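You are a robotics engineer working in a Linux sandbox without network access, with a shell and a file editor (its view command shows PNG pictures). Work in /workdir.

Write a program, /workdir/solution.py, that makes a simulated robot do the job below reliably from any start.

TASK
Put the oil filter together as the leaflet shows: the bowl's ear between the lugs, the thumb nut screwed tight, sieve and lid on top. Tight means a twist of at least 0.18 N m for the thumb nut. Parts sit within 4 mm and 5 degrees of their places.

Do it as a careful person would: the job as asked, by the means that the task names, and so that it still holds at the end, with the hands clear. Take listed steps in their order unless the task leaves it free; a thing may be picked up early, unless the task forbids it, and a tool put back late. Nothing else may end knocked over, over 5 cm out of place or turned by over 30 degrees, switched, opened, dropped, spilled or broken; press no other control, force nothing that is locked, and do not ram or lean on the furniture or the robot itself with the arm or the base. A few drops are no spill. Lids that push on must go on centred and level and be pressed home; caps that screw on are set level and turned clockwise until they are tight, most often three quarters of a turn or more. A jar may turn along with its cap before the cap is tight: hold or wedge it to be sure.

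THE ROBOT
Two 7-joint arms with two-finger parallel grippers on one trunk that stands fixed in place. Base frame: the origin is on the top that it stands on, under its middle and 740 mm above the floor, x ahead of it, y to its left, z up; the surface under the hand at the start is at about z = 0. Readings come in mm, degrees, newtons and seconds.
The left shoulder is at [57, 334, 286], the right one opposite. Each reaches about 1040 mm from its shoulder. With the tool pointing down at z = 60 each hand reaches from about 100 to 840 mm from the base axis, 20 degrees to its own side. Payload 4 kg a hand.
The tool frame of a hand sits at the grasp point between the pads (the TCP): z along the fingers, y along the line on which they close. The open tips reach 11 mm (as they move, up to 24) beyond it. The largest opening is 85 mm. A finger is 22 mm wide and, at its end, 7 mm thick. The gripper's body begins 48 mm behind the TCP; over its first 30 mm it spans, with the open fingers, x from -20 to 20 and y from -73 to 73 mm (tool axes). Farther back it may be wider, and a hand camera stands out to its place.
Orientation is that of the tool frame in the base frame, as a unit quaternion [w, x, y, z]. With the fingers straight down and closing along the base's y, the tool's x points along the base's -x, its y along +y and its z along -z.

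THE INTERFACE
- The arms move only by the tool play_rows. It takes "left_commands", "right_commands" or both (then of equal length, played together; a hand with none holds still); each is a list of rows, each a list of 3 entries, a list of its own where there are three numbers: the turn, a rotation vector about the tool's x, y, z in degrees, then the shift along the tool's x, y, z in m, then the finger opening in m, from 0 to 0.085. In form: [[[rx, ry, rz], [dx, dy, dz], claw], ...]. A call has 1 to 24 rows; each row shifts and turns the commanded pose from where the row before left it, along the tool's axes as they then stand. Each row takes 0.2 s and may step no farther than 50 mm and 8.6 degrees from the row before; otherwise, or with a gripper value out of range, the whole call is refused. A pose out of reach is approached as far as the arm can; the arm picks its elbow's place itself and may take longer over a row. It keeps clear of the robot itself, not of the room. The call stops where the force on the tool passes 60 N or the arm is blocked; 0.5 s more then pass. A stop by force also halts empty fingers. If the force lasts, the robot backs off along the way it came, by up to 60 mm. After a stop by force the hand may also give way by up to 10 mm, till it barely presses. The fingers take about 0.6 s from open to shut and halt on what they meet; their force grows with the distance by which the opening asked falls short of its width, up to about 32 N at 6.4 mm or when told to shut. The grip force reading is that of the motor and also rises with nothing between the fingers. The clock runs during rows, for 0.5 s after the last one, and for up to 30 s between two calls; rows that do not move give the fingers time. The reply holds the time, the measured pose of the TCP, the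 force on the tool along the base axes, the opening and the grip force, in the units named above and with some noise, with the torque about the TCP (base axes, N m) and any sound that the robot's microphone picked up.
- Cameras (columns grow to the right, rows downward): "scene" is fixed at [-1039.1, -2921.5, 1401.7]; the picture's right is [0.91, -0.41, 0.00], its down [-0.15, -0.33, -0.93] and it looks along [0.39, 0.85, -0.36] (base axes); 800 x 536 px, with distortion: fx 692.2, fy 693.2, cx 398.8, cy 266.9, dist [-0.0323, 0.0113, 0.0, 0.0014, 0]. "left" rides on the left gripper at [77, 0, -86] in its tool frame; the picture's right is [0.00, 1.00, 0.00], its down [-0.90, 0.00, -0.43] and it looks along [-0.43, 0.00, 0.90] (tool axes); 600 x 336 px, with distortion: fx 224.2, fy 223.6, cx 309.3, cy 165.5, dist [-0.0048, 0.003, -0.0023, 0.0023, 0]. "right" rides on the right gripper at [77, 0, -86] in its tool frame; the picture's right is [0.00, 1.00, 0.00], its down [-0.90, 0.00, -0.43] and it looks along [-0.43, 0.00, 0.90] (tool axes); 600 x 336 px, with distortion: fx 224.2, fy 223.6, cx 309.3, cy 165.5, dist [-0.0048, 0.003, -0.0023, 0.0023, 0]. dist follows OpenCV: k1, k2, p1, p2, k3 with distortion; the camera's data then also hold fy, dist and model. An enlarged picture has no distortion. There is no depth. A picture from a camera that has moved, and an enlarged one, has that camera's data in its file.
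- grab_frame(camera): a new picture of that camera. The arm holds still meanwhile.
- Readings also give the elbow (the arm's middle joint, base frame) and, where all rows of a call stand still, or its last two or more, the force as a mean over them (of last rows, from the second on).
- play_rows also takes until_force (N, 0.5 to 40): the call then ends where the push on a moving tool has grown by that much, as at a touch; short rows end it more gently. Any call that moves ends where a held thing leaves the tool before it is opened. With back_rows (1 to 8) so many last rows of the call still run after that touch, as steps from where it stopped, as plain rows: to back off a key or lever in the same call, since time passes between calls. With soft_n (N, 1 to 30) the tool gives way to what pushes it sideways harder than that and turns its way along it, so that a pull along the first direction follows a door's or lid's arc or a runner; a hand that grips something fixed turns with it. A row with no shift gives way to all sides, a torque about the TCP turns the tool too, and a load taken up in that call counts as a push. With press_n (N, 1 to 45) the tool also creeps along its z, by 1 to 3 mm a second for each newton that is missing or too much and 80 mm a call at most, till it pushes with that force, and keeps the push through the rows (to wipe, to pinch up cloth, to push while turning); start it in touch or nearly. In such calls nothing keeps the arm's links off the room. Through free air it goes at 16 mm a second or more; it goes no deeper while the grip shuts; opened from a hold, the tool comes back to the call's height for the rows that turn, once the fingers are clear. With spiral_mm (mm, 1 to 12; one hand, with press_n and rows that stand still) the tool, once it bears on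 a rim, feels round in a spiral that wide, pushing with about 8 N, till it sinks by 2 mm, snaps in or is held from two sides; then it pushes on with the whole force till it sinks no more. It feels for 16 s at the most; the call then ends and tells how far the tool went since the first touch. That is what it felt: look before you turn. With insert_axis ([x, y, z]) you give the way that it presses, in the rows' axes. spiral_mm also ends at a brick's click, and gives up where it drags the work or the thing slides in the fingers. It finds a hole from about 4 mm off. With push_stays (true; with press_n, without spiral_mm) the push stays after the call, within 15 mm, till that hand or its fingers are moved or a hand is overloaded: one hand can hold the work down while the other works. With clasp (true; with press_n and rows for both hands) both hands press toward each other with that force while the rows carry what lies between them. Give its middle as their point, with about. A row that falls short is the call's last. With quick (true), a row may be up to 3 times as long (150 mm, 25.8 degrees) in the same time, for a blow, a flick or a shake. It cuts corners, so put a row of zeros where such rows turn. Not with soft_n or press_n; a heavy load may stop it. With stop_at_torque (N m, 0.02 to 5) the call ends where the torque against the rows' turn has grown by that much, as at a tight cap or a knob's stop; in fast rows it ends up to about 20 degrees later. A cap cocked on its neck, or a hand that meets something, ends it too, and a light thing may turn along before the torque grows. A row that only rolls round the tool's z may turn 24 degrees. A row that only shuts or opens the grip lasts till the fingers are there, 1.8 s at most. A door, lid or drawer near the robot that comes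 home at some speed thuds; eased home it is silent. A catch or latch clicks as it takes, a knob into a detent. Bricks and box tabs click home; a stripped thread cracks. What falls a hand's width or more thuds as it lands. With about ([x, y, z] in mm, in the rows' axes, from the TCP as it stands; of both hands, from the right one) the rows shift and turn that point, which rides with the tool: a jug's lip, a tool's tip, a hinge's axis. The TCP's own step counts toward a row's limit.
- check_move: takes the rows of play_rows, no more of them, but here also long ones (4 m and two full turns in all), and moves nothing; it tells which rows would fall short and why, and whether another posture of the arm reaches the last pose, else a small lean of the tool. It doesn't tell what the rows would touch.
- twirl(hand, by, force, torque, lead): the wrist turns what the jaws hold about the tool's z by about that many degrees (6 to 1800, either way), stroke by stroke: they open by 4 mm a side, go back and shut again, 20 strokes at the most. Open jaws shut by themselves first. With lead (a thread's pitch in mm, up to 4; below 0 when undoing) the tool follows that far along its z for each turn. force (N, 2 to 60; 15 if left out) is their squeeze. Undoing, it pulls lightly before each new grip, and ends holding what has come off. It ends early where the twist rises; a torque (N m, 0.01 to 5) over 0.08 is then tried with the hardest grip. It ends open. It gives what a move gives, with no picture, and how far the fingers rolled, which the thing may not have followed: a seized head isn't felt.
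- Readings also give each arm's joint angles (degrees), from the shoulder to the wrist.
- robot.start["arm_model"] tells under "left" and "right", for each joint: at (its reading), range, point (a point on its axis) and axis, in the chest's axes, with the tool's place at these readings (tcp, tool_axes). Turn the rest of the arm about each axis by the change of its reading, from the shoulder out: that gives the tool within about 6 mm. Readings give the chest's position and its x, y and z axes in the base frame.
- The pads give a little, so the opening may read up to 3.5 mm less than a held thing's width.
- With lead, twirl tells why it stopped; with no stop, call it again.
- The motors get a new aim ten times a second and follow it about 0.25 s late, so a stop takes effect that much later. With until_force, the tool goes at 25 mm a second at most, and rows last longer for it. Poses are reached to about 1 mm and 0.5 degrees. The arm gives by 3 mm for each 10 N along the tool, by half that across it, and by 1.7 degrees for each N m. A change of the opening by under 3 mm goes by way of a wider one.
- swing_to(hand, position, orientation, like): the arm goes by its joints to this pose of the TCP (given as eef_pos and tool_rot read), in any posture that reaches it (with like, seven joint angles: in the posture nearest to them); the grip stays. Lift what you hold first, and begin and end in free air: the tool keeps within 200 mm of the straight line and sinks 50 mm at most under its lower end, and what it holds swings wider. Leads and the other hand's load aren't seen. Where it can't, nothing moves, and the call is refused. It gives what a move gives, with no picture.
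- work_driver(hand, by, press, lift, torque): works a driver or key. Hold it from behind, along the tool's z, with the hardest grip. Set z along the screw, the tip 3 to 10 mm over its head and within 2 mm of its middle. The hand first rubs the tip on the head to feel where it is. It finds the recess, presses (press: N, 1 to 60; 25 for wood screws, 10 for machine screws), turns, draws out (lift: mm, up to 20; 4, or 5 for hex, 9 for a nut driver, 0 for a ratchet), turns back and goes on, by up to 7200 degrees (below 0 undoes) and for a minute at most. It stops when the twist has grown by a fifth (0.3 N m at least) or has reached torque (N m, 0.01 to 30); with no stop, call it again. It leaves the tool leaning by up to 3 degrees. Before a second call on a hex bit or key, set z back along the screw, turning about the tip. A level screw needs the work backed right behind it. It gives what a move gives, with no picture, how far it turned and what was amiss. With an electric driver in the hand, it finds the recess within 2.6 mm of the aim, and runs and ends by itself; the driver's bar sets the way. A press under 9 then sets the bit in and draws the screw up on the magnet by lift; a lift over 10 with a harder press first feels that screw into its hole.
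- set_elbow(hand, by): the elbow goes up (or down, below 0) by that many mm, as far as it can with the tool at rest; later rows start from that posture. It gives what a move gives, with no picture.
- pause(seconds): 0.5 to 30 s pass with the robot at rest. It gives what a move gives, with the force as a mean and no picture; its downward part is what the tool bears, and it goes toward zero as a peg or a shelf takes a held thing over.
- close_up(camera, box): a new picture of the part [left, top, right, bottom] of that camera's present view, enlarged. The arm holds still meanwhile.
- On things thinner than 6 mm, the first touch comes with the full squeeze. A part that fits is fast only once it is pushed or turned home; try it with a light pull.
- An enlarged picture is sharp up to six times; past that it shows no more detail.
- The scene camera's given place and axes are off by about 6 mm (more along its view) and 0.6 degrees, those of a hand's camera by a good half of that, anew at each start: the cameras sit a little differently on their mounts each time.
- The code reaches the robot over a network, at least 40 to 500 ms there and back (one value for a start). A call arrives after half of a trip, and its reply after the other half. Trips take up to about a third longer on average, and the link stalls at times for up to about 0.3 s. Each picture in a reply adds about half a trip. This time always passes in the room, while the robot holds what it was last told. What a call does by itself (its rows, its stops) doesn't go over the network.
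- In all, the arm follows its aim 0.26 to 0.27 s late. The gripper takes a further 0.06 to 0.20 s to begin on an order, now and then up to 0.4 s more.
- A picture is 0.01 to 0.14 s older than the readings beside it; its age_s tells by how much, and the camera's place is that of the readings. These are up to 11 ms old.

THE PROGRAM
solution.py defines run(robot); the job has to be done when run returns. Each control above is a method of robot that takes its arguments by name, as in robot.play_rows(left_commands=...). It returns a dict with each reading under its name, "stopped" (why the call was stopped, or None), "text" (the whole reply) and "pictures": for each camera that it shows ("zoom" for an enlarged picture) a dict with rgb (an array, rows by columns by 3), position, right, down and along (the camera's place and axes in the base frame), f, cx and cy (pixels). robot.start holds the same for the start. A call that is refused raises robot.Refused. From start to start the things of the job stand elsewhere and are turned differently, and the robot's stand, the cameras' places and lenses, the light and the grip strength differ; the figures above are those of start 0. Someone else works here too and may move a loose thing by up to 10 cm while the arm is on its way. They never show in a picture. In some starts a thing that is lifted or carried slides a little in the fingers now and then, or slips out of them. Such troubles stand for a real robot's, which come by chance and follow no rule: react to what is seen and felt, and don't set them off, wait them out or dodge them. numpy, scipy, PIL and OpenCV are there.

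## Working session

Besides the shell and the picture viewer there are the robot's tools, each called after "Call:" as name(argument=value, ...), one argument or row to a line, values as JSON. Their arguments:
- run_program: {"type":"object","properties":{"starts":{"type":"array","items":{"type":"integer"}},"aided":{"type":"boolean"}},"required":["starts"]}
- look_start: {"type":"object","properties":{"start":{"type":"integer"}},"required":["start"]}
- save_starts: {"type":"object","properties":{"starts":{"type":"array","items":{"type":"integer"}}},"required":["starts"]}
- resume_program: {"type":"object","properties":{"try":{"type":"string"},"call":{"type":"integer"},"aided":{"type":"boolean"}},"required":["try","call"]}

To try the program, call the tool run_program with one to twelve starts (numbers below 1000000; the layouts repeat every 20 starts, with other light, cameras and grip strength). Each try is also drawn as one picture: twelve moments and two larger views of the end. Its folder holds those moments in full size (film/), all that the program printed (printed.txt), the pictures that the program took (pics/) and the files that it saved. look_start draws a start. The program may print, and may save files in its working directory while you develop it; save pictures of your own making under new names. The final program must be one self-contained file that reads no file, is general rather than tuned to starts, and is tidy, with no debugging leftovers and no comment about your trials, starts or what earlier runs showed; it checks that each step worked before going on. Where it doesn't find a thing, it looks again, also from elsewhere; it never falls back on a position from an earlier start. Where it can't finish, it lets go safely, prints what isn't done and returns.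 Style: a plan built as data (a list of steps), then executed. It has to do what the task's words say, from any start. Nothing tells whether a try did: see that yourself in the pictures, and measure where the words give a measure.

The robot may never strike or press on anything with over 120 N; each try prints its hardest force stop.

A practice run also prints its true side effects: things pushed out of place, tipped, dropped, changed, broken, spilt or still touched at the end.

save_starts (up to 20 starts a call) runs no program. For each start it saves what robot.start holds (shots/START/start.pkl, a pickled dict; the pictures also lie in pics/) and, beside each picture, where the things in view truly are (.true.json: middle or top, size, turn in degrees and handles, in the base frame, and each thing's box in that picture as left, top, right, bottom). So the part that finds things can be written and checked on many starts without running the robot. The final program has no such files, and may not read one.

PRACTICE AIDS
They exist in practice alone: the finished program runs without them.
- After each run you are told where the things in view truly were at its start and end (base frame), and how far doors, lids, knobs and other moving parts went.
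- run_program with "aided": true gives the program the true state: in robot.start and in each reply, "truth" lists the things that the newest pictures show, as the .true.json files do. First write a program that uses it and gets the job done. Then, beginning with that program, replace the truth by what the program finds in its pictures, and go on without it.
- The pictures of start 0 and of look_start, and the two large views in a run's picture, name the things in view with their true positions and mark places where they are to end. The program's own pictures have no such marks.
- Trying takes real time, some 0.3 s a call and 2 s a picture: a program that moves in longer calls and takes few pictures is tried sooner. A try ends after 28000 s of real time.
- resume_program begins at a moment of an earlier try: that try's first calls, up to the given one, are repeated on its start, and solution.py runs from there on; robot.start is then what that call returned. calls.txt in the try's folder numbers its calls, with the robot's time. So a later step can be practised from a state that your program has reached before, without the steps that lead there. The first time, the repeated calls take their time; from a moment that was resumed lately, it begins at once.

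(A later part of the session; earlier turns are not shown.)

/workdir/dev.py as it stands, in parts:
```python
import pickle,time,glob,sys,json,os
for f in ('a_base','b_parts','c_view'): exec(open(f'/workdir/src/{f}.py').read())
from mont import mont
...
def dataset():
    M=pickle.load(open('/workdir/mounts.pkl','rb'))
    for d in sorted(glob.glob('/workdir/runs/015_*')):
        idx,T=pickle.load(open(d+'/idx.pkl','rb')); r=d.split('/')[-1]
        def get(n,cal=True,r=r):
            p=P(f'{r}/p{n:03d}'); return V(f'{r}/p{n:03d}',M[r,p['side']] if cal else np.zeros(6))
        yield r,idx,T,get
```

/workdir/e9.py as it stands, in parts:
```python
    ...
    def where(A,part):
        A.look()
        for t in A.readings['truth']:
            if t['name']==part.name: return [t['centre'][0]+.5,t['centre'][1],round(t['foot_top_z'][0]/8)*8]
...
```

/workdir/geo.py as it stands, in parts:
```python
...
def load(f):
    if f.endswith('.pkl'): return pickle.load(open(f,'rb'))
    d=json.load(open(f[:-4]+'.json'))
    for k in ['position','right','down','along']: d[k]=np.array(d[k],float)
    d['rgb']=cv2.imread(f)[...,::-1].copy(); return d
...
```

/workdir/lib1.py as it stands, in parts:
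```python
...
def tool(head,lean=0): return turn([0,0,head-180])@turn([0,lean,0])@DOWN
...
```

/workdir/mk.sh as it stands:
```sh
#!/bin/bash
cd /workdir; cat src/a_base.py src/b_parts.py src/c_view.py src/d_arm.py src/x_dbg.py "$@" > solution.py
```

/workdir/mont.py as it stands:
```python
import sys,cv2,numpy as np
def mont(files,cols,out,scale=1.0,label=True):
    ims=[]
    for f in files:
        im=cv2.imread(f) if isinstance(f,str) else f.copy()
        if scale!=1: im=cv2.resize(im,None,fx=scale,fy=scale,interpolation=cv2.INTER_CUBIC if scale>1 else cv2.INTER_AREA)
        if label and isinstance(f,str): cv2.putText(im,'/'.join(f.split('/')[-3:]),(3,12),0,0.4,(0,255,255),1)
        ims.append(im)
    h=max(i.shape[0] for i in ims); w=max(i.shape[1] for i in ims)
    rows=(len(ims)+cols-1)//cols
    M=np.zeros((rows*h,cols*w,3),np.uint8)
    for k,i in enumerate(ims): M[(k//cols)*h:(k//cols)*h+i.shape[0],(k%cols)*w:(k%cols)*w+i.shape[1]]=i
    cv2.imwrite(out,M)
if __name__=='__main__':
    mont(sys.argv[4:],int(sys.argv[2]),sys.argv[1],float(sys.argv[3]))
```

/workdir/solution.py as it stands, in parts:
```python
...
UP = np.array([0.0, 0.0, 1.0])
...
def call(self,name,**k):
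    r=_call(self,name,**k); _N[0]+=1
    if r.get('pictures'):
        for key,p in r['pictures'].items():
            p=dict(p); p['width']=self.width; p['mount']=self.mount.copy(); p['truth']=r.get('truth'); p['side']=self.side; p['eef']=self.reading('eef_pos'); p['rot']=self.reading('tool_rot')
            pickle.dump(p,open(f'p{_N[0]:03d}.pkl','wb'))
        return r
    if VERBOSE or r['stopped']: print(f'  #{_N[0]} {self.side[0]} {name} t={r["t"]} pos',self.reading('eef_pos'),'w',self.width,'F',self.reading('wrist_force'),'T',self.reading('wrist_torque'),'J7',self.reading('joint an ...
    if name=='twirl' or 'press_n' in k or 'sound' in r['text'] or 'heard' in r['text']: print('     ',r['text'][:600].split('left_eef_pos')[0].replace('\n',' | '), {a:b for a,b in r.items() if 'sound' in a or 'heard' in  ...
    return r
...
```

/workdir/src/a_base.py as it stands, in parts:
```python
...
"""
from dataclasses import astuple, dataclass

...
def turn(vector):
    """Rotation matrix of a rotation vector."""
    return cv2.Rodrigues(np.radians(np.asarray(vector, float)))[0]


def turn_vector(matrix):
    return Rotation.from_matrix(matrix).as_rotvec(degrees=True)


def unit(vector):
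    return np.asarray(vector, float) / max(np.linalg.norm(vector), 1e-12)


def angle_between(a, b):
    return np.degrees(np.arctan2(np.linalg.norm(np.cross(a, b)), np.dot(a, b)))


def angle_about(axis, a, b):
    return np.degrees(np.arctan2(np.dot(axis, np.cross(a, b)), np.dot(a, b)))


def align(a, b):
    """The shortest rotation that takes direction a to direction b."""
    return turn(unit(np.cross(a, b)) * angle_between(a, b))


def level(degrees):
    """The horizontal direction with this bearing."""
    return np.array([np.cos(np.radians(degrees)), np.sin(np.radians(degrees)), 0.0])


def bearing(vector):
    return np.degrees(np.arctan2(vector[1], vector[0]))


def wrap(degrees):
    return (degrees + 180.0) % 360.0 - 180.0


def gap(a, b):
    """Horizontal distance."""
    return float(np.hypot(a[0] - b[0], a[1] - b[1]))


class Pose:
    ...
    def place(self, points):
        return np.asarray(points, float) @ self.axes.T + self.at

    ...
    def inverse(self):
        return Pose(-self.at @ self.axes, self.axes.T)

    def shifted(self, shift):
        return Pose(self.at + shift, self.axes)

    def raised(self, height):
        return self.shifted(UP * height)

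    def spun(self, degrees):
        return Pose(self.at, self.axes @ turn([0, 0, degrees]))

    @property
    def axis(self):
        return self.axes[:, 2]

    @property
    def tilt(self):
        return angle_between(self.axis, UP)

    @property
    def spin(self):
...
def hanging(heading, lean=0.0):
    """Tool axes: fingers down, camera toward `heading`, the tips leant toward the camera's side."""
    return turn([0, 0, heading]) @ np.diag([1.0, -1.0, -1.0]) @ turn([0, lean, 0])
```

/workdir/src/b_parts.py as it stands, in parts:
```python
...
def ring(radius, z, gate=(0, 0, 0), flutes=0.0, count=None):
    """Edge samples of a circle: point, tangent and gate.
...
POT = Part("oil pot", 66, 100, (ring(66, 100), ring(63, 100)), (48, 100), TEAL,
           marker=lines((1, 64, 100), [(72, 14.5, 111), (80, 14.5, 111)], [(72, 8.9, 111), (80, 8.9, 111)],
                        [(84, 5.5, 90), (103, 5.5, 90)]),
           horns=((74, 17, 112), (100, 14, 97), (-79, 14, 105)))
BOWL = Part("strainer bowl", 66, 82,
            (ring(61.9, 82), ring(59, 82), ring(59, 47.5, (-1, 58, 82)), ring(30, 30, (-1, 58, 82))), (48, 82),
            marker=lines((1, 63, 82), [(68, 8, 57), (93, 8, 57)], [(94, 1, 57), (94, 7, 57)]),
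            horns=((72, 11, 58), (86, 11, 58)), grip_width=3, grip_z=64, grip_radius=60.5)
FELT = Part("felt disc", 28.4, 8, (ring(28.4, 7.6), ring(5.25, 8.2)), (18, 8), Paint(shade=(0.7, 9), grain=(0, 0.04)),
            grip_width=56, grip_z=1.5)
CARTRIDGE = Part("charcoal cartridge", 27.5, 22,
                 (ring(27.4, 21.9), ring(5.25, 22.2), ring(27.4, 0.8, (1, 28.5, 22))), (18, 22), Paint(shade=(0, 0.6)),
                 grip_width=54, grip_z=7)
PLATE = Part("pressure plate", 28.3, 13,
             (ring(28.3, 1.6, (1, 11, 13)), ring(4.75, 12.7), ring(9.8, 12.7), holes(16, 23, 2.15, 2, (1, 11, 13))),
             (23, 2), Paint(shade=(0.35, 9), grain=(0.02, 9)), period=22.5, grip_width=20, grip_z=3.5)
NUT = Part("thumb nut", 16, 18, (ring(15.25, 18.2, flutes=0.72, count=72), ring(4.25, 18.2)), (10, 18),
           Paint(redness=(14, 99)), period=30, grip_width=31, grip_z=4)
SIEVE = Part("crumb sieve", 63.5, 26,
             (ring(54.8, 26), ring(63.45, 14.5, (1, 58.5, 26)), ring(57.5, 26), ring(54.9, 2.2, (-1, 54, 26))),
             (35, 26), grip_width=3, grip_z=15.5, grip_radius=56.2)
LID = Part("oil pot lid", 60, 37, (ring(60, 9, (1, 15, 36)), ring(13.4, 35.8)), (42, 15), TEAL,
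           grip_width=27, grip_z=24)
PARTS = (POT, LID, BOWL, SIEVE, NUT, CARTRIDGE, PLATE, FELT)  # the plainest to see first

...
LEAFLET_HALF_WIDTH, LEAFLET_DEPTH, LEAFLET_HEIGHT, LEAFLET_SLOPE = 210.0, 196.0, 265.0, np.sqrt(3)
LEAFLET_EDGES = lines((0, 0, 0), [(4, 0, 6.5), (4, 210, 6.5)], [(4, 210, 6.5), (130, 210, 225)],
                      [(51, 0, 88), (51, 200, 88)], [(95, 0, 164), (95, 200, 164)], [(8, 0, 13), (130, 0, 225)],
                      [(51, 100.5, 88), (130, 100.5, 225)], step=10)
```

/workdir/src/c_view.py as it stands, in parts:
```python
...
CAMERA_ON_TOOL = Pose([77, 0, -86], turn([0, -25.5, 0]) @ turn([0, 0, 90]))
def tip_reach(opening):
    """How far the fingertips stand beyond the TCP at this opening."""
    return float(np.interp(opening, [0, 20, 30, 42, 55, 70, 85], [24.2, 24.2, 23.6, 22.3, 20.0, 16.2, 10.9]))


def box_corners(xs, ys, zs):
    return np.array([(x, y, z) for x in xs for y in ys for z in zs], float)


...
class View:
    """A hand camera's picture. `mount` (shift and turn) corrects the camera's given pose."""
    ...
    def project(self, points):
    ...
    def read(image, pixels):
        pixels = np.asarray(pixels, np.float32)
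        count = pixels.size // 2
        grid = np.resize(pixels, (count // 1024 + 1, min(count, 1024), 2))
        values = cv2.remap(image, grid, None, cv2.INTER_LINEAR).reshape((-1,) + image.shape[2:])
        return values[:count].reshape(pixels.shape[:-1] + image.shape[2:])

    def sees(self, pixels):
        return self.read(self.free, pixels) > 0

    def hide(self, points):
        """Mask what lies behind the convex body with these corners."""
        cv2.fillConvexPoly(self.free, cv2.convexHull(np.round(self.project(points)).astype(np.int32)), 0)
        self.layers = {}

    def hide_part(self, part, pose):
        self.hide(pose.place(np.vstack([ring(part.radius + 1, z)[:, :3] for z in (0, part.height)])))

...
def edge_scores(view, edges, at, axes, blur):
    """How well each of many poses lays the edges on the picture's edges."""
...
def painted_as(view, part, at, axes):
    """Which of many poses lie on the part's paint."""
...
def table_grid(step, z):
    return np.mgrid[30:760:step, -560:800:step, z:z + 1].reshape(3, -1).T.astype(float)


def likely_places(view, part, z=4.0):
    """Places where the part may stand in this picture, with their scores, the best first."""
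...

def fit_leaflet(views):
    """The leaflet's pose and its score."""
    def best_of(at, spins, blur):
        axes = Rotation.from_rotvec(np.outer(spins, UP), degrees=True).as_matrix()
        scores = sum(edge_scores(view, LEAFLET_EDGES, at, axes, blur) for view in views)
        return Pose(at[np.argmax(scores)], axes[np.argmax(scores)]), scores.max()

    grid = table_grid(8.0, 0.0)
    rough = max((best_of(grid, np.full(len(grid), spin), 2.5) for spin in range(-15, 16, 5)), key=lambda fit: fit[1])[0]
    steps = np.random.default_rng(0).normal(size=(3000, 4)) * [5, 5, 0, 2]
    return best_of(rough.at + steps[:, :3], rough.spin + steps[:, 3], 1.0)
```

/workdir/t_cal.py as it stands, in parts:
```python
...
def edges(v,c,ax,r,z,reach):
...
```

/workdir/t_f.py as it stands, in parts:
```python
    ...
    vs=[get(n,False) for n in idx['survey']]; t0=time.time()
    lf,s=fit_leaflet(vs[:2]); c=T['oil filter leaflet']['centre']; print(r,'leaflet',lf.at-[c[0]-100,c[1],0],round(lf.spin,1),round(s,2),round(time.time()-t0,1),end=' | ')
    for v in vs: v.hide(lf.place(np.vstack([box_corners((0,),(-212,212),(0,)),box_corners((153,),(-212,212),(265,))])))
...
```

```bash
cd /workdir; python3 - <<'E'
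s=open('src/c_view.py').read()
a=s.index('def fit_leaflet')
s=s[:a]+'''def fit_leaflet(view):
    """The leaflet's pose, or None."""
    def best_of(at, spins, edges, blur):
        axes = Rotation.from_rotvec(np.outer(spins, UP), degrees=True).as_matrix()
        scores = edge_scores(view, edges, at, axes, blur)
        return Pose(at[np.argmax(scores)], axes[np.argmax(scores)]), scores.max()

    grid = table_grid(8.0, 0.0)
    grid = grid[(grid[:, 0] > 300) & (np.abs(grid[:, 1] - 150) < 350)]
    steps = np.random.default_rng(0).normal(size=(1000, 4)) * [4, 4, 0, 2]
    fits = []
    for spin in range(-12, 13, 6):
        rough = best_of(grid, np.full(len(grid), spin), LEAFLET_EDGES[::3], 2.5)[0]
        fits.append(best_of(rough.at + steps[:, :3], spin + steps[:, 3], LEAFLET_EDGES, 1.0))
    pose, score = max(fits, key=lambda fit: fit[1])
    return pose if score > 0.15 else None


def clutter(view, part, grasp):
    """How much of the ground on which the fingers come down and close shows edges."""
    half = part.grip_width / 2
    zone = np.mgrid[-12:12.1:1, half + 3:half + 16:1, :1].reshape(3, -1).T
    pixels = view.project(grasp.place(np.vstack([zone, -zone]) + [0, 0, tip_reach(part.grip_width) + part.grip_z]))
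    return np.where(view.sees(pixels), np.linalg.norm(view.read(view.sharp, pixels), axis=1), 0.03).mean()


'''
s=s.replace("def fit_leaflet(view):","def fit_leaflet(view):")
open('src/c_view.py','w').write(s)
s=open('src/b_parts.py').read()
s=s.replace("PARTS = (POT, LID, BOWL, SIEVE, NUT, CARTRIDGE, PLATE, FELT)","PARTS = (LID, POT, BOWL, SIEVE, NUT, CARTRIDGE, FELT, PLATE)").replace("grip_width=54, grip_z=7","grip_width=54, grip_z=9")
open('src/b_parts.py','w').write(s)
E
cat > t_g.py <<'E'
exec(open('dev.py').read().replace("exec(open(f'/workdir/src/{f}.py').read())","exec(open(f'/workdir/src/{f}.py').read().replace('return pose if score > 0.15 else None','return pose,score'))"))
for r,idx,T,get in dataset():
    c=T['oil filter leaflet']['centre']; print(r[-2:],end=' ')
    for n in idx['survey'][:3]:
        t0=time.time(); lf,s=fit_leaflet(get(n,False)); print((lf.at-[c[0]-100,c[1],0])[:2].round(),round(lf.spin,1),round(s,2),end=' | ')
    print(round(time.time()-t0,1))
E
timeout 550 python3 t_g.py
```

```text
21 [3. 2.] -0.1 0.3 | [-2. -8.] -1.1 0.23 | [-230.  -21.] 6.0 0.05 | 2.1
22 [-1. -1.] 0.1 0.32 | [-1.  0.] -0.2 0.27 | [-233.   70.] 3.0 0.04 | 1.8
24 [1. 2.] 0.2 0.32 | [1. 7.] 0.2 0.26 | [-226.  -14.] 13.7 0.06 | 1.8
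25 [-5.  7.] 0.3 0.25 | [-2.  0.] -0.4 0.31 | [-182.  -15.] -2.8 0.05 | 1.9
26 [-1. -1.] 0.1 0.33 | [-4. -3.] -1.3 0.23 | [-232.  270.] -6.6 0.06 | 1.8
28 [-4.  3.] 0.1 0.28 | [-0. -2.] 0.0 0.28 | [-5.  3.] 0.3 0.11 | 1.6
29 [1. 5.] -0.2 0.36 | [ 4. -4.] -0.5 0.28 | [1. 3.] 0.1 0.11 | 1.8
31 [-2.  1.] -0.1 0.29 | [ 9. -0.] 0.0 0.33 | [-198.  332.] -15.9 0.07 | 1.6
32 [-3.  2.] 0.3 0.32 | [3. 3.] 0.6 0.3 | [-218.   24.] 15.9 0.06 | 1.6
34 [ 1. -1.] 0.6 0.32 | [-2.  2.] 0.5 0.26 | [-228.  -68.] 13.8 0.04 | 2.0
37 [ 3. -5.] -0.0 0.29 | [-2.  3.] 0.2 0.25 | [-230.  155.] -0.9 0.07 | 1.6
38 [-3.  6.] -0.4 0.31 | [3. 1.] -1.1 0.3 | [-213.  105.] 7.4 0.04 | 1.6
```

```bash
cd /workdir; cat > src/d_arm.py <<'E'
# ---------------------------------------------------------------------- arms

UPPER_ARM, FOREARM, HAND = 420.9, 314.3, 309.5
NEAREST, FARTHEST = 252.0, 728.0  # from the shoulder to the wrist
WIDEST_ROLL = 158.0
SHOULDERS = {"left": np.array([60.0, 330.0, 286.0]), "right": np.array([60.0, -330.0, 286.0])}
HAND_BOXES = (((-20, 20), (-73, 73), (-48, -78)), ((-40, 40), (-42, 42), (-78, -310)),
              ((40, 100), (-24, 24), (-76, -118)), ((-56, -30), (-25, 25), (-75, -120)),
              ((0, 82), (-45, 45), (-132, -178)))
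STILL = (np.zeros(3), np.zeros(3))


class Hitch(Exception):
    """A step went wrong and is to be tried again."""


def hand_points(opening):
    """Points that fill the hand, in the tool frame."""
    return np.vstack([box_corners(*[np.linspace(a, b, int(abs(b - a) / step) + 2) for a, b in box])
                      for boxes, step in ((finger_boxes(opening), 12), (HAND_BOXES, 28)) for box in boxes])


def facing(point, distance, heading, lean, aside=0.0, up=0.0):
    """The tool pose from which the camera sees the point, at these angles off its axis."""
    axes = hanging(heading, lean)
    sight = distance * unit([np.tan(np.radians(aside)), -np.tan(np.radians(up)), 1])
    return Pose(point - axes @ CAMERA_ON_TOOL.place(sight), axes)


class Arm:
    """One arm with its gripper and camera."""

    def __init__(self, robot, side, readings):
        self.robot, self.side, self.readings = robot, side, readings
        self.sign = 1 if side == "left" else -1
        self.shoulder = SHOULDERS[side]
        self.rest = Pose([230, 600 * self.sign, 380], hanging(60 * self.sign))
        self.mount = np.zeros(6)  # of the camera, see View
        self.bias = np.zeros(3)   # of the position reading, which is less exact than the camera's
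        self.opening = 85.0
        self.load = None          # the part in the fingers
        self.hold = None          # its pose in the tool frame

    def reading(self, name):
        return np.array(self.readings[f"{self.side}_{name}"], float)

    @property
    def pose(self):
        return Pose(self.reading("eef_pos") + self.bias,
                    Rotation.from_quat(np.roll(self.reading("tool_rot"), -1)).as_matrix())

    @property
    def width(self):
        return float(self.reading("width"))

    def call(self, name, **arguments):
        try:
            reply = getattr(self.robot, name)(**arguments)
        except self.robot.Refused as refusal:
            raise Hitch(f"{name} was refused: {refusal}") from None
        self.readings.update(reply)
        return reply

    def outline(self):
        """Points of the hand and its load, in the tool frame."""
        points = [hand_points(self.width)]
        if self.load:
            points += [self.hold.place(ring(radius, z, count=24)[:, :3])
                       for radius, z in [(self.load.radius, 0), (self.load.radius / 2, 0), (self.load.radius, 20)]]
            points += [self.hold.place([[x + radius, 0, top - 5]]) for x, radius, top in self.load.horns]
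        return np.vstack(points)

    def outward(self, point):
        return bearing(point - self.shoulder)

    def roll(self, pose):
        """The camera's heading, counted from the direction in which the arm reaches out."""
        upright = align(pose.axis, -UP) @ pose.axes
        return wrap(bearing(upright[:, 0]) - self.outward(pose.at))

    def elbow(self, wrist):
        """The elbow's highest place for this place of the wrist."""
        span, out = np.linalg.norm(wrist - self.shoulder), unit(wrist - self.shoulder)
        along = np.clip((UPPER_ARM ** 2 - FOREARM ** 2 + span ** 2) / (2 * span), 0, UPPER_ARM)
        return self.shoulder + along * out + np.sqrt(UPPER_ARM ** 2 - along ** 2) * unit(UP - out[2] * out)

    def strain(self, pose):
        """0 for an easy pose, more near the joints' stops, infinite beyond them."""
        wrist = pose.place([0, 0, -HAND])
        span = np.linalg.norm(wrist - self.shoulder)
        if not NEAREST < span < FARTHEST or gap(wrist, self.shoulder) < 90:
            return np.inf
        forearm = unit(wrist - self.elbow(wrist))
        hinge = cross(forearm, pose.axis)
        bend = angle_between(forearm, pose.axis)
        twist = angle_between(hinge, cross(UP, wrist - self.shoulder))
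        roll = max(angle_between(hinge, -pose.axes[:, 1]), abs(self.roll(pose)))
        if not 6 < bend < 112 or twist > 100 or roll > WIDEST_ROLL:
            return np.inf
        return (max(290 - span, span - 700, 0) / 20 + max(20 - bend, bend - 100, 0) / 10
                + max(twist - 30, 0) / 40 + max(roll - 120, 0) / 40)

    def course(self, goal):
        """Poses on the way to the goal, round the robot's posts; the wrist never rolls through its stop."""
        start = self.pose
        last_joint = -self.sign * self.reading("joint angles")[6]
        first_roll, last_roll = last_joint + wrap(self.roll(start) - last_joint), self.roll(goal)
        first_lean, last_lean = (turn_vector(align(-UP, pose.axis)) for pose in (start, goal))
        turning = (abs(last_roll - first_roll + wrap(self.outward(goal.at) - self.outward(start.at)))
                   + np.linalg.norm(last_lean - first_lean))
        poses = []
        for share in np.linspace(0, 1, int(max(gap(start.at, goal.at) / 28, turning / 7.5)) + 2):
            at = start.at + share * (goal.at - start.at)
            for post, berth in ((np.zeros(3), 230.0), *((shoulder, 270.0) for shoulder in SHOULDERS.values())):
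                berth = min(berth, gap(start.at, post) + 600 * share, gap(goal.at, post) + 600 * (1 - share))
                at[0] = max(at[0], post[0] + np.sqrt(max(berth ** 2 - (at[1] - post[1]) ** 2, 0)))
            poses.append(Pose(at, turn(first_lean + share * (last_lean - first_lean))
                              @ hanging(self.outward(at) + first_roll + share * (last_roll - first_roll))))
        return poses

    def play(self, rows, **options):
        """Play (turn, shift) rows; returns why the call was stopped, or None."""
        commands = [[np.asarray(spin, float).tolist(), (np.asarray(shift) / 1000).tolist(), self.opening / 1000]
                    for spin, shift in rows]
        stopped = self.call("play_rows", **{f"{self.side}_commands": commands}, **options)["stopped"]
        if self.load and self.width < 0.5 * self.load.grip_width:
            lost, self.load = self.load, None
            raise Hitch(f"the {lost.name} has left the fingers")
        return stopped

    def follow(self, goals, step=35.0, **options):
        """Go straight from pose to pose; returns why the hand stopped short, or None."""
        poses = [self.pose]
        for goal in goals:
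            start = poses[-1]
            change = start.inverse() @ goal
            spin = turn_vector(change.axes)
            count = int(max(np.linalg.norm(change.at) / step, np.linalg.norm(spin) / 8.4)) + 1
            poses += [start @ Pose(share * change.at, turn(share * spin)) for share in np.arange(1, count + 1) / count]
        for first in range(0, len(poses) - 1, 24):
            stretch = poses[first:first + 25]
            changes = [a.inverse() @ b for a, b in zip(stretch, stretch[1:])]
            stopped = self.play([(turn_vector(change.axes), change.at) for change in changes], **options)
            miss = stretch[-1].inverse() @ self.pose
            if stopped or np.linalg.norm(miss.at) > 8 or np.linalg.norm(turn_vector(miss.axes)) > 3:
                return stopped or "it fell short"
        return None

    def move(self, *goals, step=35.0):
        stopped = self.follow(goals, step)
        if stopped:
            raise Hitch(f"the {self.side} hand was held up: {stopped}")

    def feel(self, goal, step=2.0, force=5.0):
        """Go gently to the goal or to the first touch; returns whether something was touched."""
        return bool(self.follow([goal], step, until_force=force))

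    def grip(self, opening):
        if opening != self.opening:
            self.opening = float(opening)
            self.play([STILL])

    def release(self, opening):
        self.load = None
        self.grip(opening)

    def lift_elbow(self):
        if np.linalg.norm(self.reading("elbow") - self.elbow(self.pose.place([0, 0, -HAND]))) > 90:
            self.call("set_elbow", hand=self.side, by=300)

    def look(self, point=None, radius=0.0):
        """A picture, enlarged to show this radius round a point if one is given."""
        if point is None:
            picture = self.call("grab_frame", camera=self.side)["pictures"][self.side]
        else:
            lens = self.lens
            size = np.array(lens["rgb"].shape[1::-1], float)
            local = (self.pose @ CAMERA_ON_TOOL).local(point)
            depth = max(local[2], 20.0)
            span = 2 * lens["f"] * radius * np.linalg.norm(local) / depth ** 2
            half = size / 2 * np.clip(span / size[1], 1 / 5, 1)
            middle = np.clip([lens["cx"], lens["cy"]] + lens["f"] * local[:2] / depth, half, size - half)
            box = np.round(np.r_[middle - half, middle + half]).astype(int).tolist()
            picture = self.call("close_up", camera=self.side, box=box)["pictures"]["zoom"]
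        view = View(picture, self.mount, self.width)
        self.bias = view.tool.at - self.reading("eef_pos")
        return view


E
sed -i 's/        self.shoulder = SHOULDERS\[side\]/        self.shoulder = SHOULDERS[side]\n        self.lens = robot.start["pictures"][side]/' src/d_arm.py
python3 - <<'E'
s=open('/workdir/src/a_base.py').read()
s=s.replace('''def angle_between(a, b):
    return np.degrees(np.arctan2(np.linalg.norm(np.cross(a, b)), np.dot(a, b)))


def angle_about(axis, a, b):
    return np.degrees(np.arctan2(np.dot(axis, np.cross(a, b)), np.dot(a, b)))
''','''def cross(a, b):
    return np.array([a[1] * b[2] - a[2] * b[1], a[2] * b[0] - a[0] * b[2], a[0] * b[1] - a[1] * b[0]])


def angle_between(a, b):
    return np.degrees(np.arctan2(np.linalg.norm(cross(a, b)), np.dot(a, b)))
''').replace("turn(unit(np.cross(a, b))","turn(unit(cross(a, b))")
open('/workdir/src/a_base.py','w').write(s)
E
cat > src/e_room.py <<'E'
# ---------------------------------------------------------------------- room

# The robot's own posts and the bracket on its mast: x, y, inner radius, outer radius, top.
POSTS = ((60, 330, -99, 55, 420), (60, -330, -99, 55, 420), (0, 0, -99, 47, 420), (35, 0, -99, 36, 110))
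HOLLOW = {POT: (63, 66), BOWL: (59, 62)}
WALL = 212.0  # behind the leaflet's foot


class Room:
    """What is known to stand where."""

    def __init__(self):
        self.places = {}    # part: pose
        self.pile = [POT]   # what is put together so far
        self.leaflet = None

    def put(self, part, pose):
        """Note a part's pose. The pile moves as one."""
        if part in self.pile and part in self.places:
            shift = (pose.at - self.places[part].at) * [1, 1, 0]
            for other in self.pile:
                self.places[other] = self.places[other].shifted(shift)
        self.places[part] = pose

    def columns(self, skip=(), leeway=0.0):
        """The parts as upright tubes; the pile gets more room by `leeway`."""
        rows = []
        for part, pose in self.places.items():
            if part not in skip:
                inner, outer = HOLLOW.get(part, (-99, part.radius))
                if leeway and part in self.pile:
                    inner, outer = -99, outer + leeway
                rows.append((*pose.at[:2], inner, outer,
                             pose.at[2] + part.height + part.radius * np.sin(np.radians(pose.tilt))))
                rows += [(*pose.place([x, 0, 0])[:2], -99, radius, pose.at[2] + top) for x, radius, top in part.horns]
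        return rows

    def distance(self, points, columns, wall=True):
        """How far the points keep from these columns and from the leaflet."""
        nearest = np.inf
        if columns:
            x, y, inner, outer, top = np.array(columns, float).T
            radial = np.hypot(points[:, :1] - x, points[:, 1:2] - y)
            nearest = np.maximum(np.maximum(radial - outer, inner - radial), points[:, 2:] - top).min()
        if self.leaflet is None:
            return min(nearest, points[:, 2].min() - LEAFLET_HEIGHT)
        x, y, z = self.leaflet.local(points).T
        outside = np.max([np.abs(y) - LEAFLET_HALF_WIDTH, -x, x - LEAFLET_DEPTH, z - LEAFLET_HEIGHT,
                          (z - LEAFLET_SLOPE * x) / 2], axis=0)
        return min(nearest, outside.min(), WALL - x.max() if wall else np.inf)

    def crowding(self, points, skip=(), ample=15.0):
        """0 with ample room round the points, more with less, infinite where they would touch."""
        distance = self.distance(points, self.columns(skip) + list(POSTS))
        return 3 * max(1 - distance / ample, 0) ** 2 if distance > 1 else np.inf

    def headway(self, points, load):
        """By how much the points must be raised to pass over everything.

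        A load is kept low, except near the pile, which may not be where it was last seen.
        """
        columns = self.columns([load], leeway=100.0)
        lift = max((60 if load else 130) - points[:, 2].min(), 0)
        while self.distance(points + UP * lift, columns, wall=False) < 20:
            lift += 8
        return lift

    def mask(self, view, skip=()):
        """Hide the leaflet and the known parts in a picture."""
        if self.leaflet is not None:
            width = (-LEAFLET_HALF_WIDTH - 2, LEAFLET_HALF_WIDTH + 2)
            view.hide(self.leaflet.place(np.vstack([
                box_corners([0], width, [0]), box_corners([LEAFLET_HEIGHT / LEAFLET_SLOPE], width, [LEAFLET_HEIGHT])])))
        for part, pose in self.places.items():
            if part not in skip:
                view.hide_part(part, pose)


E
cat > src/f_job.py <<'E'
# ----------------------------------------------------------------------- job

@dataclass(frozen=True)
class Joint:
    """How a part goes onto its base."""
    part: Part
    base: Part
    seat: float          # its height over the base's underside, once in place
    entry: float         # its height over the seat when it first meets its guide
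    press: float = 0.0   # the force with which it is pressed home


# Where to look from: hand, place on the table, distance and lean.
STATIONS = (("right", (430, -130), 450, 25), ("right", (190, -130), 480, 0),
            ("left", (430, 380), 450, 25), ("left", (190, 380), 480, 0),
            ("right", (330, 100), 420, 25), ("right", (560, -250), 400, 25), ("right", (300, -330), 400, 10),
            ("left", (160, 100), 420, 10), ("left", (520, 560), 420, 25), ("left", (320, 600), 420, 15))
# Views of the lid from which a camera's mount is found: roll, lean, distance, and angles aside and up.
MOUNT_VIEWS = ((-120, 0, 280, 0, 15), (-45, 0, 310, -30, 20), (0, -15, 310, 0, 15), (0, 20, 270, 0, 0),
               (45, 0, 310, 30, 20), (120, 0, 280, 0, 15))
GOOD_SUPPORT = 0.55
APPROACH_SLACK, RELEASE_SLACK = 12.0, 8.0  # by how much the fingers open beyond a part's width
THREADED = 12.0                            # how far a part is to be on its guide before it is let go
TIGHT, TIGHT_AIM = 0.18, 0.30              # N m


def upright(part, hold):
    """A hold with the part's own turn left out, unless that turn matters."""
    if part.marker is not None:
        return hold
    return Pose(hold.at, align(-UP, hold.axis) @ hanging(0))


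class Job:
    def __init__(self, robot):
        readings = dict(robot.start)
        self.arms = {side: Arm(robot, side, readings) for side in SHOULDERS}
        self.arm = self.arms["right"]  # the one at work; the other one rests
        self.room = Room()
        self.failed_grasps = []
        self.tried = set()             # parts that have been in the fingers

    # ------------------------------------------------------------- moving

    def travel(self, goal, arm=None):
        """Go to a pose, over whatever lies on the way."""
        arm = arm or self.arm
        arm.lift_elbow()
        poses, outline = arm.course(goal), arm.outline()
        heights = np.array([pose.at[2] + self.room.headway(pose.place(outline), arm.load) for pose in poses])
        heights = np.minimum(np.maximum.accumulate(heights), np.maximum.accumulate(heights[::-1])[::-1])
        heights = np.max([heights, np.r_[heights[1:], 0], np.r_[0, heights[:-1]]], axis=0)
        arm.move(*[pose.raised(height - pose.at[2]) for pose, height in zip(poses, heights)], goal)

    def rest(self, arm):
        if np.linalg.norm(arm.pose.at - arm.rest.at) > 30:
            self.travel(arm.rest, arm)

    def use(self, arm):
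        for other in self.arms.values():
            if other is not arm:
                self.rest(other)
        self.arm = arm

    def cost(self, arm, pose, outline, skip=(), ample=15.0):
        strain = arm.strain(pose)
        return strain + self.room.crowding(pose.place(outline), skip, ample) if strain < np.inf else strain

    def vantage(self, arm, point, distance, roll=None, lean=15, aside=0, up=10):
        """The best pose from which to see a point, near the roll and lean asked for, and its cost."""
        roll = arm.roll(arm.pose) if roll is None else roll
        outline, best = hand_points(85), (None, np.inf)
        options = [(abs(turned - roll) / 90 + abs(leant - lean) / 20 + farther / 40, turned, leant, farther)
                   for turned in range(-150, 151, 15) for leant in {lean, -15, 0, 15, 25} for farther in (0, 60)]
        for cost, turned, leant, farther in sorted(options):
            if cost < best[1]:
                pose = facing(point, distance + farther, arm.outward(point) + turned, leant, aside, up)
                cost += self.cost(arm, pose, outline, ample=50)
                best = (pose, cost) if cost < best[1] else best
        return best

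    def face(self, point, distance, **wishes):
        """Bring a camera to see the point: the working arm's, unless the other one does it far better."""
        plans = [(*self.vantage(arm, point, distance, **wishes), arm) for arm in self.arms.values()]
        pose, _, arm = min(plans, key=lambda plan: plan[1] + 3 * (plan[2] is not self.arm))
        if pose is None:
            raise Hitch("no camera can be brought to look there")
        self.use(arm)
        arm.grip(85)
        self.travel(pose)

    # ------------------------------------------------------------- seeing

    def view_of(self, part, pose, margin=25.0):
        return self.arm.look(pose.place([0, 0, part.height]), part.radius + margin + 25 * (part.marker is not None))

    def locate(self, view, part, guess, doubt):
        """The pose of a standing part, if the picture shows it near the guess; else None."""
        tilt = 2.0 if part in self.room.pile else 4.0 if part.radius > 40 else 9.0
        fit = fit_part(view, part, guess, [doubt, doubt, min(doubt, 6), tilt, tilt])
        if fit.support > GOOD_SUPPORT and fit.pose.tilt < 2:
            fit = fit_part(view, part, fit.pose.levelled(part.height), [0.5, 0.5, 1, 0, 0])
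        if fit.support < GOOD_SUPPORT or fit.seen < 0.35:
            return None
        if part.marker is not None:
            turned = fit_spin(view, part, fit.pose)
            if turned.support > 0.4 and turned.seen > 0.5:
                return turned.pose
        return fit.pose

    def spot(self, parts):
        """Look for the parts from where the hand is; returns those that are still missing."""
        view, missing = self.arm.look(), []
        self.room.leaflet = self.room.leaflet or fit_leaflet(view)
        self.room.mask(view, skip=[*parts, *(self.room.pile if set(parts) & set(self.room.pile) else ())])
        for part in parts:
            height = self.room.places[part].at[2] if part in self.room.pile[1:] else 4.0
            for guess, score in likely_places(view, part, height):
                if score > 0.25:
                    close = self.view_of(part, guess)
                    pose = self.locate(close, part, guess, 6)
                    if pose and painted_as(close, part, pose.at[None], pose.axes[None])[0]:
                        self.room.put(part, pose)
                        view.hide_part(part, pose)
                        break
            else:
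                missing.append(part)
        return missing

    def search(self, parts):
        """Find the parts: near their last places first, then all over the table."""
        for part in [part for part in parts if part in self.room.places]:
            for roll in (-60, 60):
                if part in parts:
                    self.face(self.room.places[part].at, 380, roll=roll)
                    parts = self.spot(parts)
        for side, place, distance, lean in STATIONS:
            if not parts and self.room.leaflet:
                break
            self.use(self.arms[side])
            self.arm.grip(85)
            self.travel(facing(np.r_[place, 0.0], distance, 0, lean))
            parts = self.spot(parts)
        if parts or not self.room.leaflet:
            raise Hitch("can't find the " + ", ".join([part.name for part in parts] or ["leaflet"]))

    def study(self, part, distance=210):
        """Look at a part from close by and note its pose; returns the picture."""
        for _ in range(3):
            guess = self.room.places[part]
            self.face(guess.place([0, 0, part.height]), distance + part.radius)
            view = self.view_of(part, guess, margin=35)
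            pose = self.locate(view, part, guess, 6)
            if pose:
                self.room.put(part, pose)
                return view
            self.search([part])
        raise Hitch(f"can't make out the {part.name}")

    def calibrate(self, side):
        """Find how a hand's camera sits on its mount, from several views of the lid."""
        arm, sightings = self.arms[side], []
        if LID in self.tried:
            self.search([LID])
        self.tried.add(LID)
        self.use(arm)
        guess = self.room.places[LID]
        for roll, lean, distance, aside, up in MOUNT_VIEWS:
            pose = self.vantage(arm, guess.raised(10).at, distance, roll, lean, aside, up)[0]
            if pose:
                self.travel(pose)
                view = arm.look(guess.raised(10).at, 80)
                fit = fit_part(view, LID, guess, [8, 8, 8, 2, 2])
                if fit.support > 0.7 and fit.seen > 0.6:
                    sightings.append((view, fit.pose))
        if len(sightings) < 5:
            raise Hitch("too few good views of the lid")
        mount, miss = fit_mount(sightings, LID.edges[0])
        if miss > 1.2:
            raise Hitch("the views of the lid don't agree")
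        arm.mount = mount
        self.tried.discard(LID)
        self.room.put(LID, self.locate(sightings[-1][0], LID, guess, 6) or guess)

    # ------------------------------------------------------------ picking

    def seat(self, joint, height=0.0):
        """The pose of a part at this height over its seat."""
        return self.room.places[joint.base].raised(joint.seat + height)

    def best_spin(self, arm, joint, hold, roll=None):
        """The part's turn on its base that suits the hand best, and its cost."""
        part = joint.part
        outline, best = hand_points(part.grip_width + RELEASE_SLACK), (0, np.inf)
        for spin in [0] if part.marker is not None else range(0, 360, 15):
            low, high = (self.seat(joint, height).spun(spin) @ hold.inverse()
                         for height in (max(joint.entry - THREADED, 0), joint.entry + 70))
            cost = 0 if roll is None else abs(arm.roll(low) - roll) / 150
            if cost < best[1]:
                cost += self.cost(arm, low, outline, [part], ample=6) + self.cost(arm, high, outline, [part], ample=40)
                best = (spin, cost) if cost < best[1] else best
        return best

    def grasps(self, part):
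        """All the ways of taking a part as it lies, each with a cost for what is unhandy in it."""
        pose = self.room.places[part]
        for heading in range(0, 360, 15):
            for lean in (0, 10, -10, 20, -20, 30):
                axes = align(UP, pose.axis) @ hanging(heading, lean)
                for side in (-1, 1) if part.grip_radius else (0,):
                    tips = (pose.place([0, 0, part.grip_z + 9 * abs(np.sin(np.radians(lean)))])
                            + side * part.grip_radius * axes[:, 1])
                    grasp, cost = Pose(tips - tip_reach(part.grip_width) * axes[:, 2], axes), abs(lean) / 6
                    if part.marker is not None:
                        ear = grasp.local(pose.place([85, 0, 0]))
                        cost += np.hypot(ear[0] - 65, ear[1]) / 50
                    yield grasp, cost + 2 * sum(failed is part and angle_between(axes[:, 0], other.axes[:, 0]) < 40
                                                for failed, other in self.failed_grasps)

    def plan_grasp(self, joint, view=None):
        """The arm and the grasp that are best for taking the part and for setting it in place."""
        part, pose = joint.part, self.room.places[joint.part]
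        outline, placing = hand_points(part.grip_width + APPROACH_SLACK), {}
        ground = pose.at[2] - part.radius * np.sin(np.radians(pose.tilt))
        best = (None, None, np.inf)
        for arm in sorted(self.arms.values(), key=lambda arm: gap(arm.shoulder, pose.at)):
            for grasp, cost in sorted(self.grasps(part), key=lambda option: option[1]):
                cost += (0.3 + 1.5 * bool(view)) * (arm is not self.arm) + gap(arm.shoulder, pose.at) / 500
                if cost >= best[2] or grasp.place(outline)[:, 2].min() < ground:
                    continue
                cost += abs(arm.roll(grasp)) / 300 + self.cost(arm, grasp, outline, [part])
                if cost < best[2]:
                    cost += arm.strain(grasp.raised(90))
                    cost += 40 * clutter(view, part, grasp) if view and part.grip_z < 8 else 0
                if cost < best[2]:
                    hold = upright(part, grasp.inverse() @ pose)
                    key = (arm, *np.round(hold.at), *np.round(hold.axes[0], 2))
                    if key not in placing:
                        placing[key] = self.best_spin(arm, joint, hold)[1]
                    best = min(best, (arm, grasp, cost + placing[key]), key=lambda plan: plan[2])
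        if best[0] is None:
            raise Hitch(f"no hand can get at the {part.name}")
        return best[:2]

    def check_hold(self, view=None):
        """Find how the part sits in the fingers, and hide it in the picture."""
        arm, part = self.arm, self.arm.load
        view = view or self.view_of(part, arm.pose @ arm.hold, margin=12)
        guess = view.tool @ arm.hold
        frame = align(-view.tool.axis, guess.axis) @ view.tool.axes
        for doubt in (1, 3):
            fit = fit_part(view, part, guess, [2 * doubt, 0.7 * doubt, 2 * doubt, 1.5, 3 * doubt], frame)
            if fit.support > GOOD_SUPPORT:
                break
        else:
            raise Hitch(f"the {part.name} doesn't sit right in the fingers")
        pose = fit.pose
        if part.marker is not None:
            turned = fit_spin(view, part, pose, within=12)
            pose = turned.pose if turned.support > 0.45 and turned.seen > 0.4 else pose
        arm.hold = upright(part, view.tool.inverse() @ pose)
        view.hide_part(part, pose)

    def pick(self, joint):
        part = joint.part
        self.use(self.plan_grasp(joint)[0])
        view = self.study(part)
        view.hide_part(part, self.room.places[part])
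        arm, grasp = self.plan_grasp(joint, view)
        self.use(arm)
        self.failed_grasps.append((part, grasp))
        before, hover = self.room.places[part], part.height - part.grip_z + 45
        self.travel(grasp.raised(hover))
        pose = self.locate(self.view_of(part, before), part, before, 2)
        if pose is None or gap(pose.at, before.at) > 6:
            self.failed_grasps.pop()
            raise Hitch(f"the {part.name} is no longer where it was")
        grasp = grasp.shifted(pose.place([0, 0, part.height]) - before.place([0, 0, part.height]))
        self.room.put(part, pose)
        arm.grip(part.grip_width + APPROACH_SLACK)
        arm.move(grasp.raised(hover - 35))
        if arm.feel(grasp):
            if arm.pose.at[2] - grasp.at[2] > 4:
                raise Hitch(f"the fingers met something beside the {part.name}")
            arm.move(arm.pose.raised(2.5 + tip_reach(part.grip_width) - tip_reach(arm.opening)))
        arm.grip(0)
        if not -min(4, part.grip_width / 2) < arm.width - part.grip_width < 4:
            raise Hitch(f"the fingers missed the {part.name}")
        self.failed_grasps.pop()
        self.tried.add(part)
        arm.load, arm.hold = part, upright(part, arm.pose.inverse() @ pose)
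        arm.move(arm.pose.raised(20), step=10)
        self.check_hold()

    # ------------------------------------------------------------ placing

    def over_seat(self, joint, spin, height):
        """The tool pose that holds the part at this height over its seat."""
        return self.seat(joint, height).spun(spin) @ self.arm.hold.inverse()

    def sight_base(self, joint, spin):
        """Carry the part to where the camera sees its base past it, and find the base."""
        arm, base = self.arm, joint.base
        height = base.height + (12 if base is POT else 0) + 22 - joint.seat
        for _ in range(4):
            over, guess = self.over_seat(joint, spin, height), self.room.places[base]
            sides = [0] if joint.part.radius < 40 else [np.sign(arm.hold.at[1])] if joint.part.grip_radius else [-1, 1]
            lookouts = [over.shifted(level(bearing(over.axes[:, 1]) + turned) * side * 135).raised(higher)
                        for side in sides for turned in (0, 20 * side) for higher in (0, 50)]
            self.travel(min(lookouts, key=lambda pose: self.cost(arm, pose, arm.outline(), [arm.load], ample=20)))
            self.check_hold()
            view = self.view_of(base, guess, margin=15)
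            view.hide_part(joint.part, view.tool @ arm.hold)
            pose = self.locate(view, base, guess, 4)
            if pose:
                self.room.put(base, pose)
                return
            view = arm.look()
            view.hide_part(joint.part, view.tool @ arm.hold)
            places = [place for place, score in likely_places(view, base, guess.at[2])
                      if score > 0.12 and gap(place.at, guess.at) < 150]
            if places:
                self.room.put(base, Pose(places[0].at, guess.axes))
        raise Hitch(f"can't see the {base.name} past the {joint.part.name}")

    def line_up(self, joint, spin):
        """Hold the part just over its guide."""
        arm, height = self.arm, joint.entry + 5
        for _ in range(3):
            arm.move(self.over_seat(joint, spin, max(height, (arm.pose @ arm.hold).at[2] - self.seat(joint).at[2])))
            if arm.feel(self.over_seat(joint, spin, height), step=5):
                raise Hitch(f"the {joint.part.name} met something on its way down")
            if joint.part.radius < 40:
                view = self.view_of(joint.base, self.room.places[joint.base], margin=8)
                self.check_hold(view)
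                pose = self.locate(view, joint.base, self.room.places[joint.base], 1.5)
                if pose is None:
                    raise Hitch(f"the {joint.base.name} is no longer where it was")
                self.room.put(joint.base, pose)
            else:
                self.check_hold()
            goal = self.over_seat(joint, spin, height)
            if gap((view.tool if False else arm.pose).at, goal.at) < 1.5:
                break
        arm.move(goal)

    def insert(self, joint, spin):
        """Lower the part onto its guide, as far as the fingers can go; returns whether it went on."""
        arm, part = self.arm, joint.part
        outline = hand_points(part.grip_width + RELEASE_SLACK)
        columns = self.room.columns(skip=[other for other in self.room.places if other not in HOLLOW or other is part])
        lowest = -4.0
        while lowest < joint.entry and self.room.distance(
                self.over_seat(joint, spin, lowest).place(outline), columns) < (2 if joint.entry > 20 else -4):
            lowest += 1
        arm.feel(self.over_seat(joint, spin, lowest), step=1.5)
        height = (arm.pose @ arm.hold).at[2] - self.seat(joint).at[2]
        return height < max(lowest, 0) + 2.5

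    def place(self, joint):
        arm, part = self.arm, joint.part
        spin, cost = self.best_spin(arm, joint, arm.hold, 130 if part is NUT else arm.roll(arm.pose))
        if cost == np.inf:
            raise Hitch(f"the {part.name} can't be set in place as it is held")
        for _ in range(3):
            self.sight_base(joint, spin)
            self.line_up(joint, spin)
            if self.insert(joint, spin):
                break
            arm.move(self.over_seat(joint, spin, joint.entry + 10), step=10)
        else:
            raise Hitch(f"the {part.name} won't go on")
        if joint.press:
            arm.play([STILL] * 5, press_n=joint.press)
        if part is NUT:
            self.stroke()
        arm.release(part.grip_width + RELEASE_SLACK)
        self.room.places[part] = self.seat(joint)
        arm.move(arm.pose.raised(45), step=15)

    def sits(self, joint):
        """Whether a picture shows the part in its place."""
        part, seat = joint.part, self.seat(joint)
        self.face(seat.place([0, 0, part.height]), 250, lean=25, up=5)
        view = self.view_of(part, seat, margin=75 - part.radius)
        pose = self.locate(view, part, seat, 2)
        if pose is None:
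            return False
        self.room.places[part] = pose
        return (gap(pose.at, seat.at) < 3.5 and abs(pose.at[2] - seat.at[2]) < (8 if part is NUT else 3.5)
                and angle_between(pose.axis, seat.axis) < 4.5
                and (part.marker is None or abs(wrap(pose.spin - seat.spin)) < 5))

    def assemble(self, joint):
        part = joint.part
        if part in self.tried:
            self.study(joint.base)
            if self.sits(joint):
                self.room.pile.append(part)
                return
        self.pick(joint)
        self.place(joint)
        if not self.sits(joint):
            raise Hitch(f"the {part.name} isn't in its place")
        self.room.pile.append(part)

    # ----------------------------------------------------------- screwing

    def stroke(self):
        """Turn the held nut clockwise till the wrist nears its stop; returns whether the twist rose first."""
        arm = self.arm
        rows = int((arm.roll(arm.pose) + 135) // 12)
        return rows > 0 and bool(arm.play([([0, 0, 12], np.zeros(3))] * min(rows, 24), press_n=8, stop_at_torque=0.12))

    def tighten(self):
        self.study(BOWL)
        top = self.room.places[BOWL].raised(65)
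        self.use(min(self.arms.values(),
                     key=lambda arm: arm.strain(Pose(top.at, hanging(arm.outward(top.at)))) + 0.5 * (arm is not self.arm)))
        arm = self.arm
        for count in range(14):
            nut = self.room.places[NUT]
            grasp = Pose(nut.place([0, 0, NUT.grip_z + tip_reach(NUT.grip_width)]), hanging(arm.outward(nut.at) + 135))
            if count == 0:
                arm.grip(NUT.grip_width + APPROACH_SLACK)
                self.travel(grasp.raised(30))
            else:
                back = 135 - arm.roll(arm.pose)
                arm.play([([0, 0, -back / (back // 24 + 1)], np.zeros(3))] * int(back // 24 + 1))
            view = self.view_of(BOWL, self.room.places[BOWL], margin=-15)
            seen = self.locate(view, NUT, nut, 1.5)
            if seen is None:
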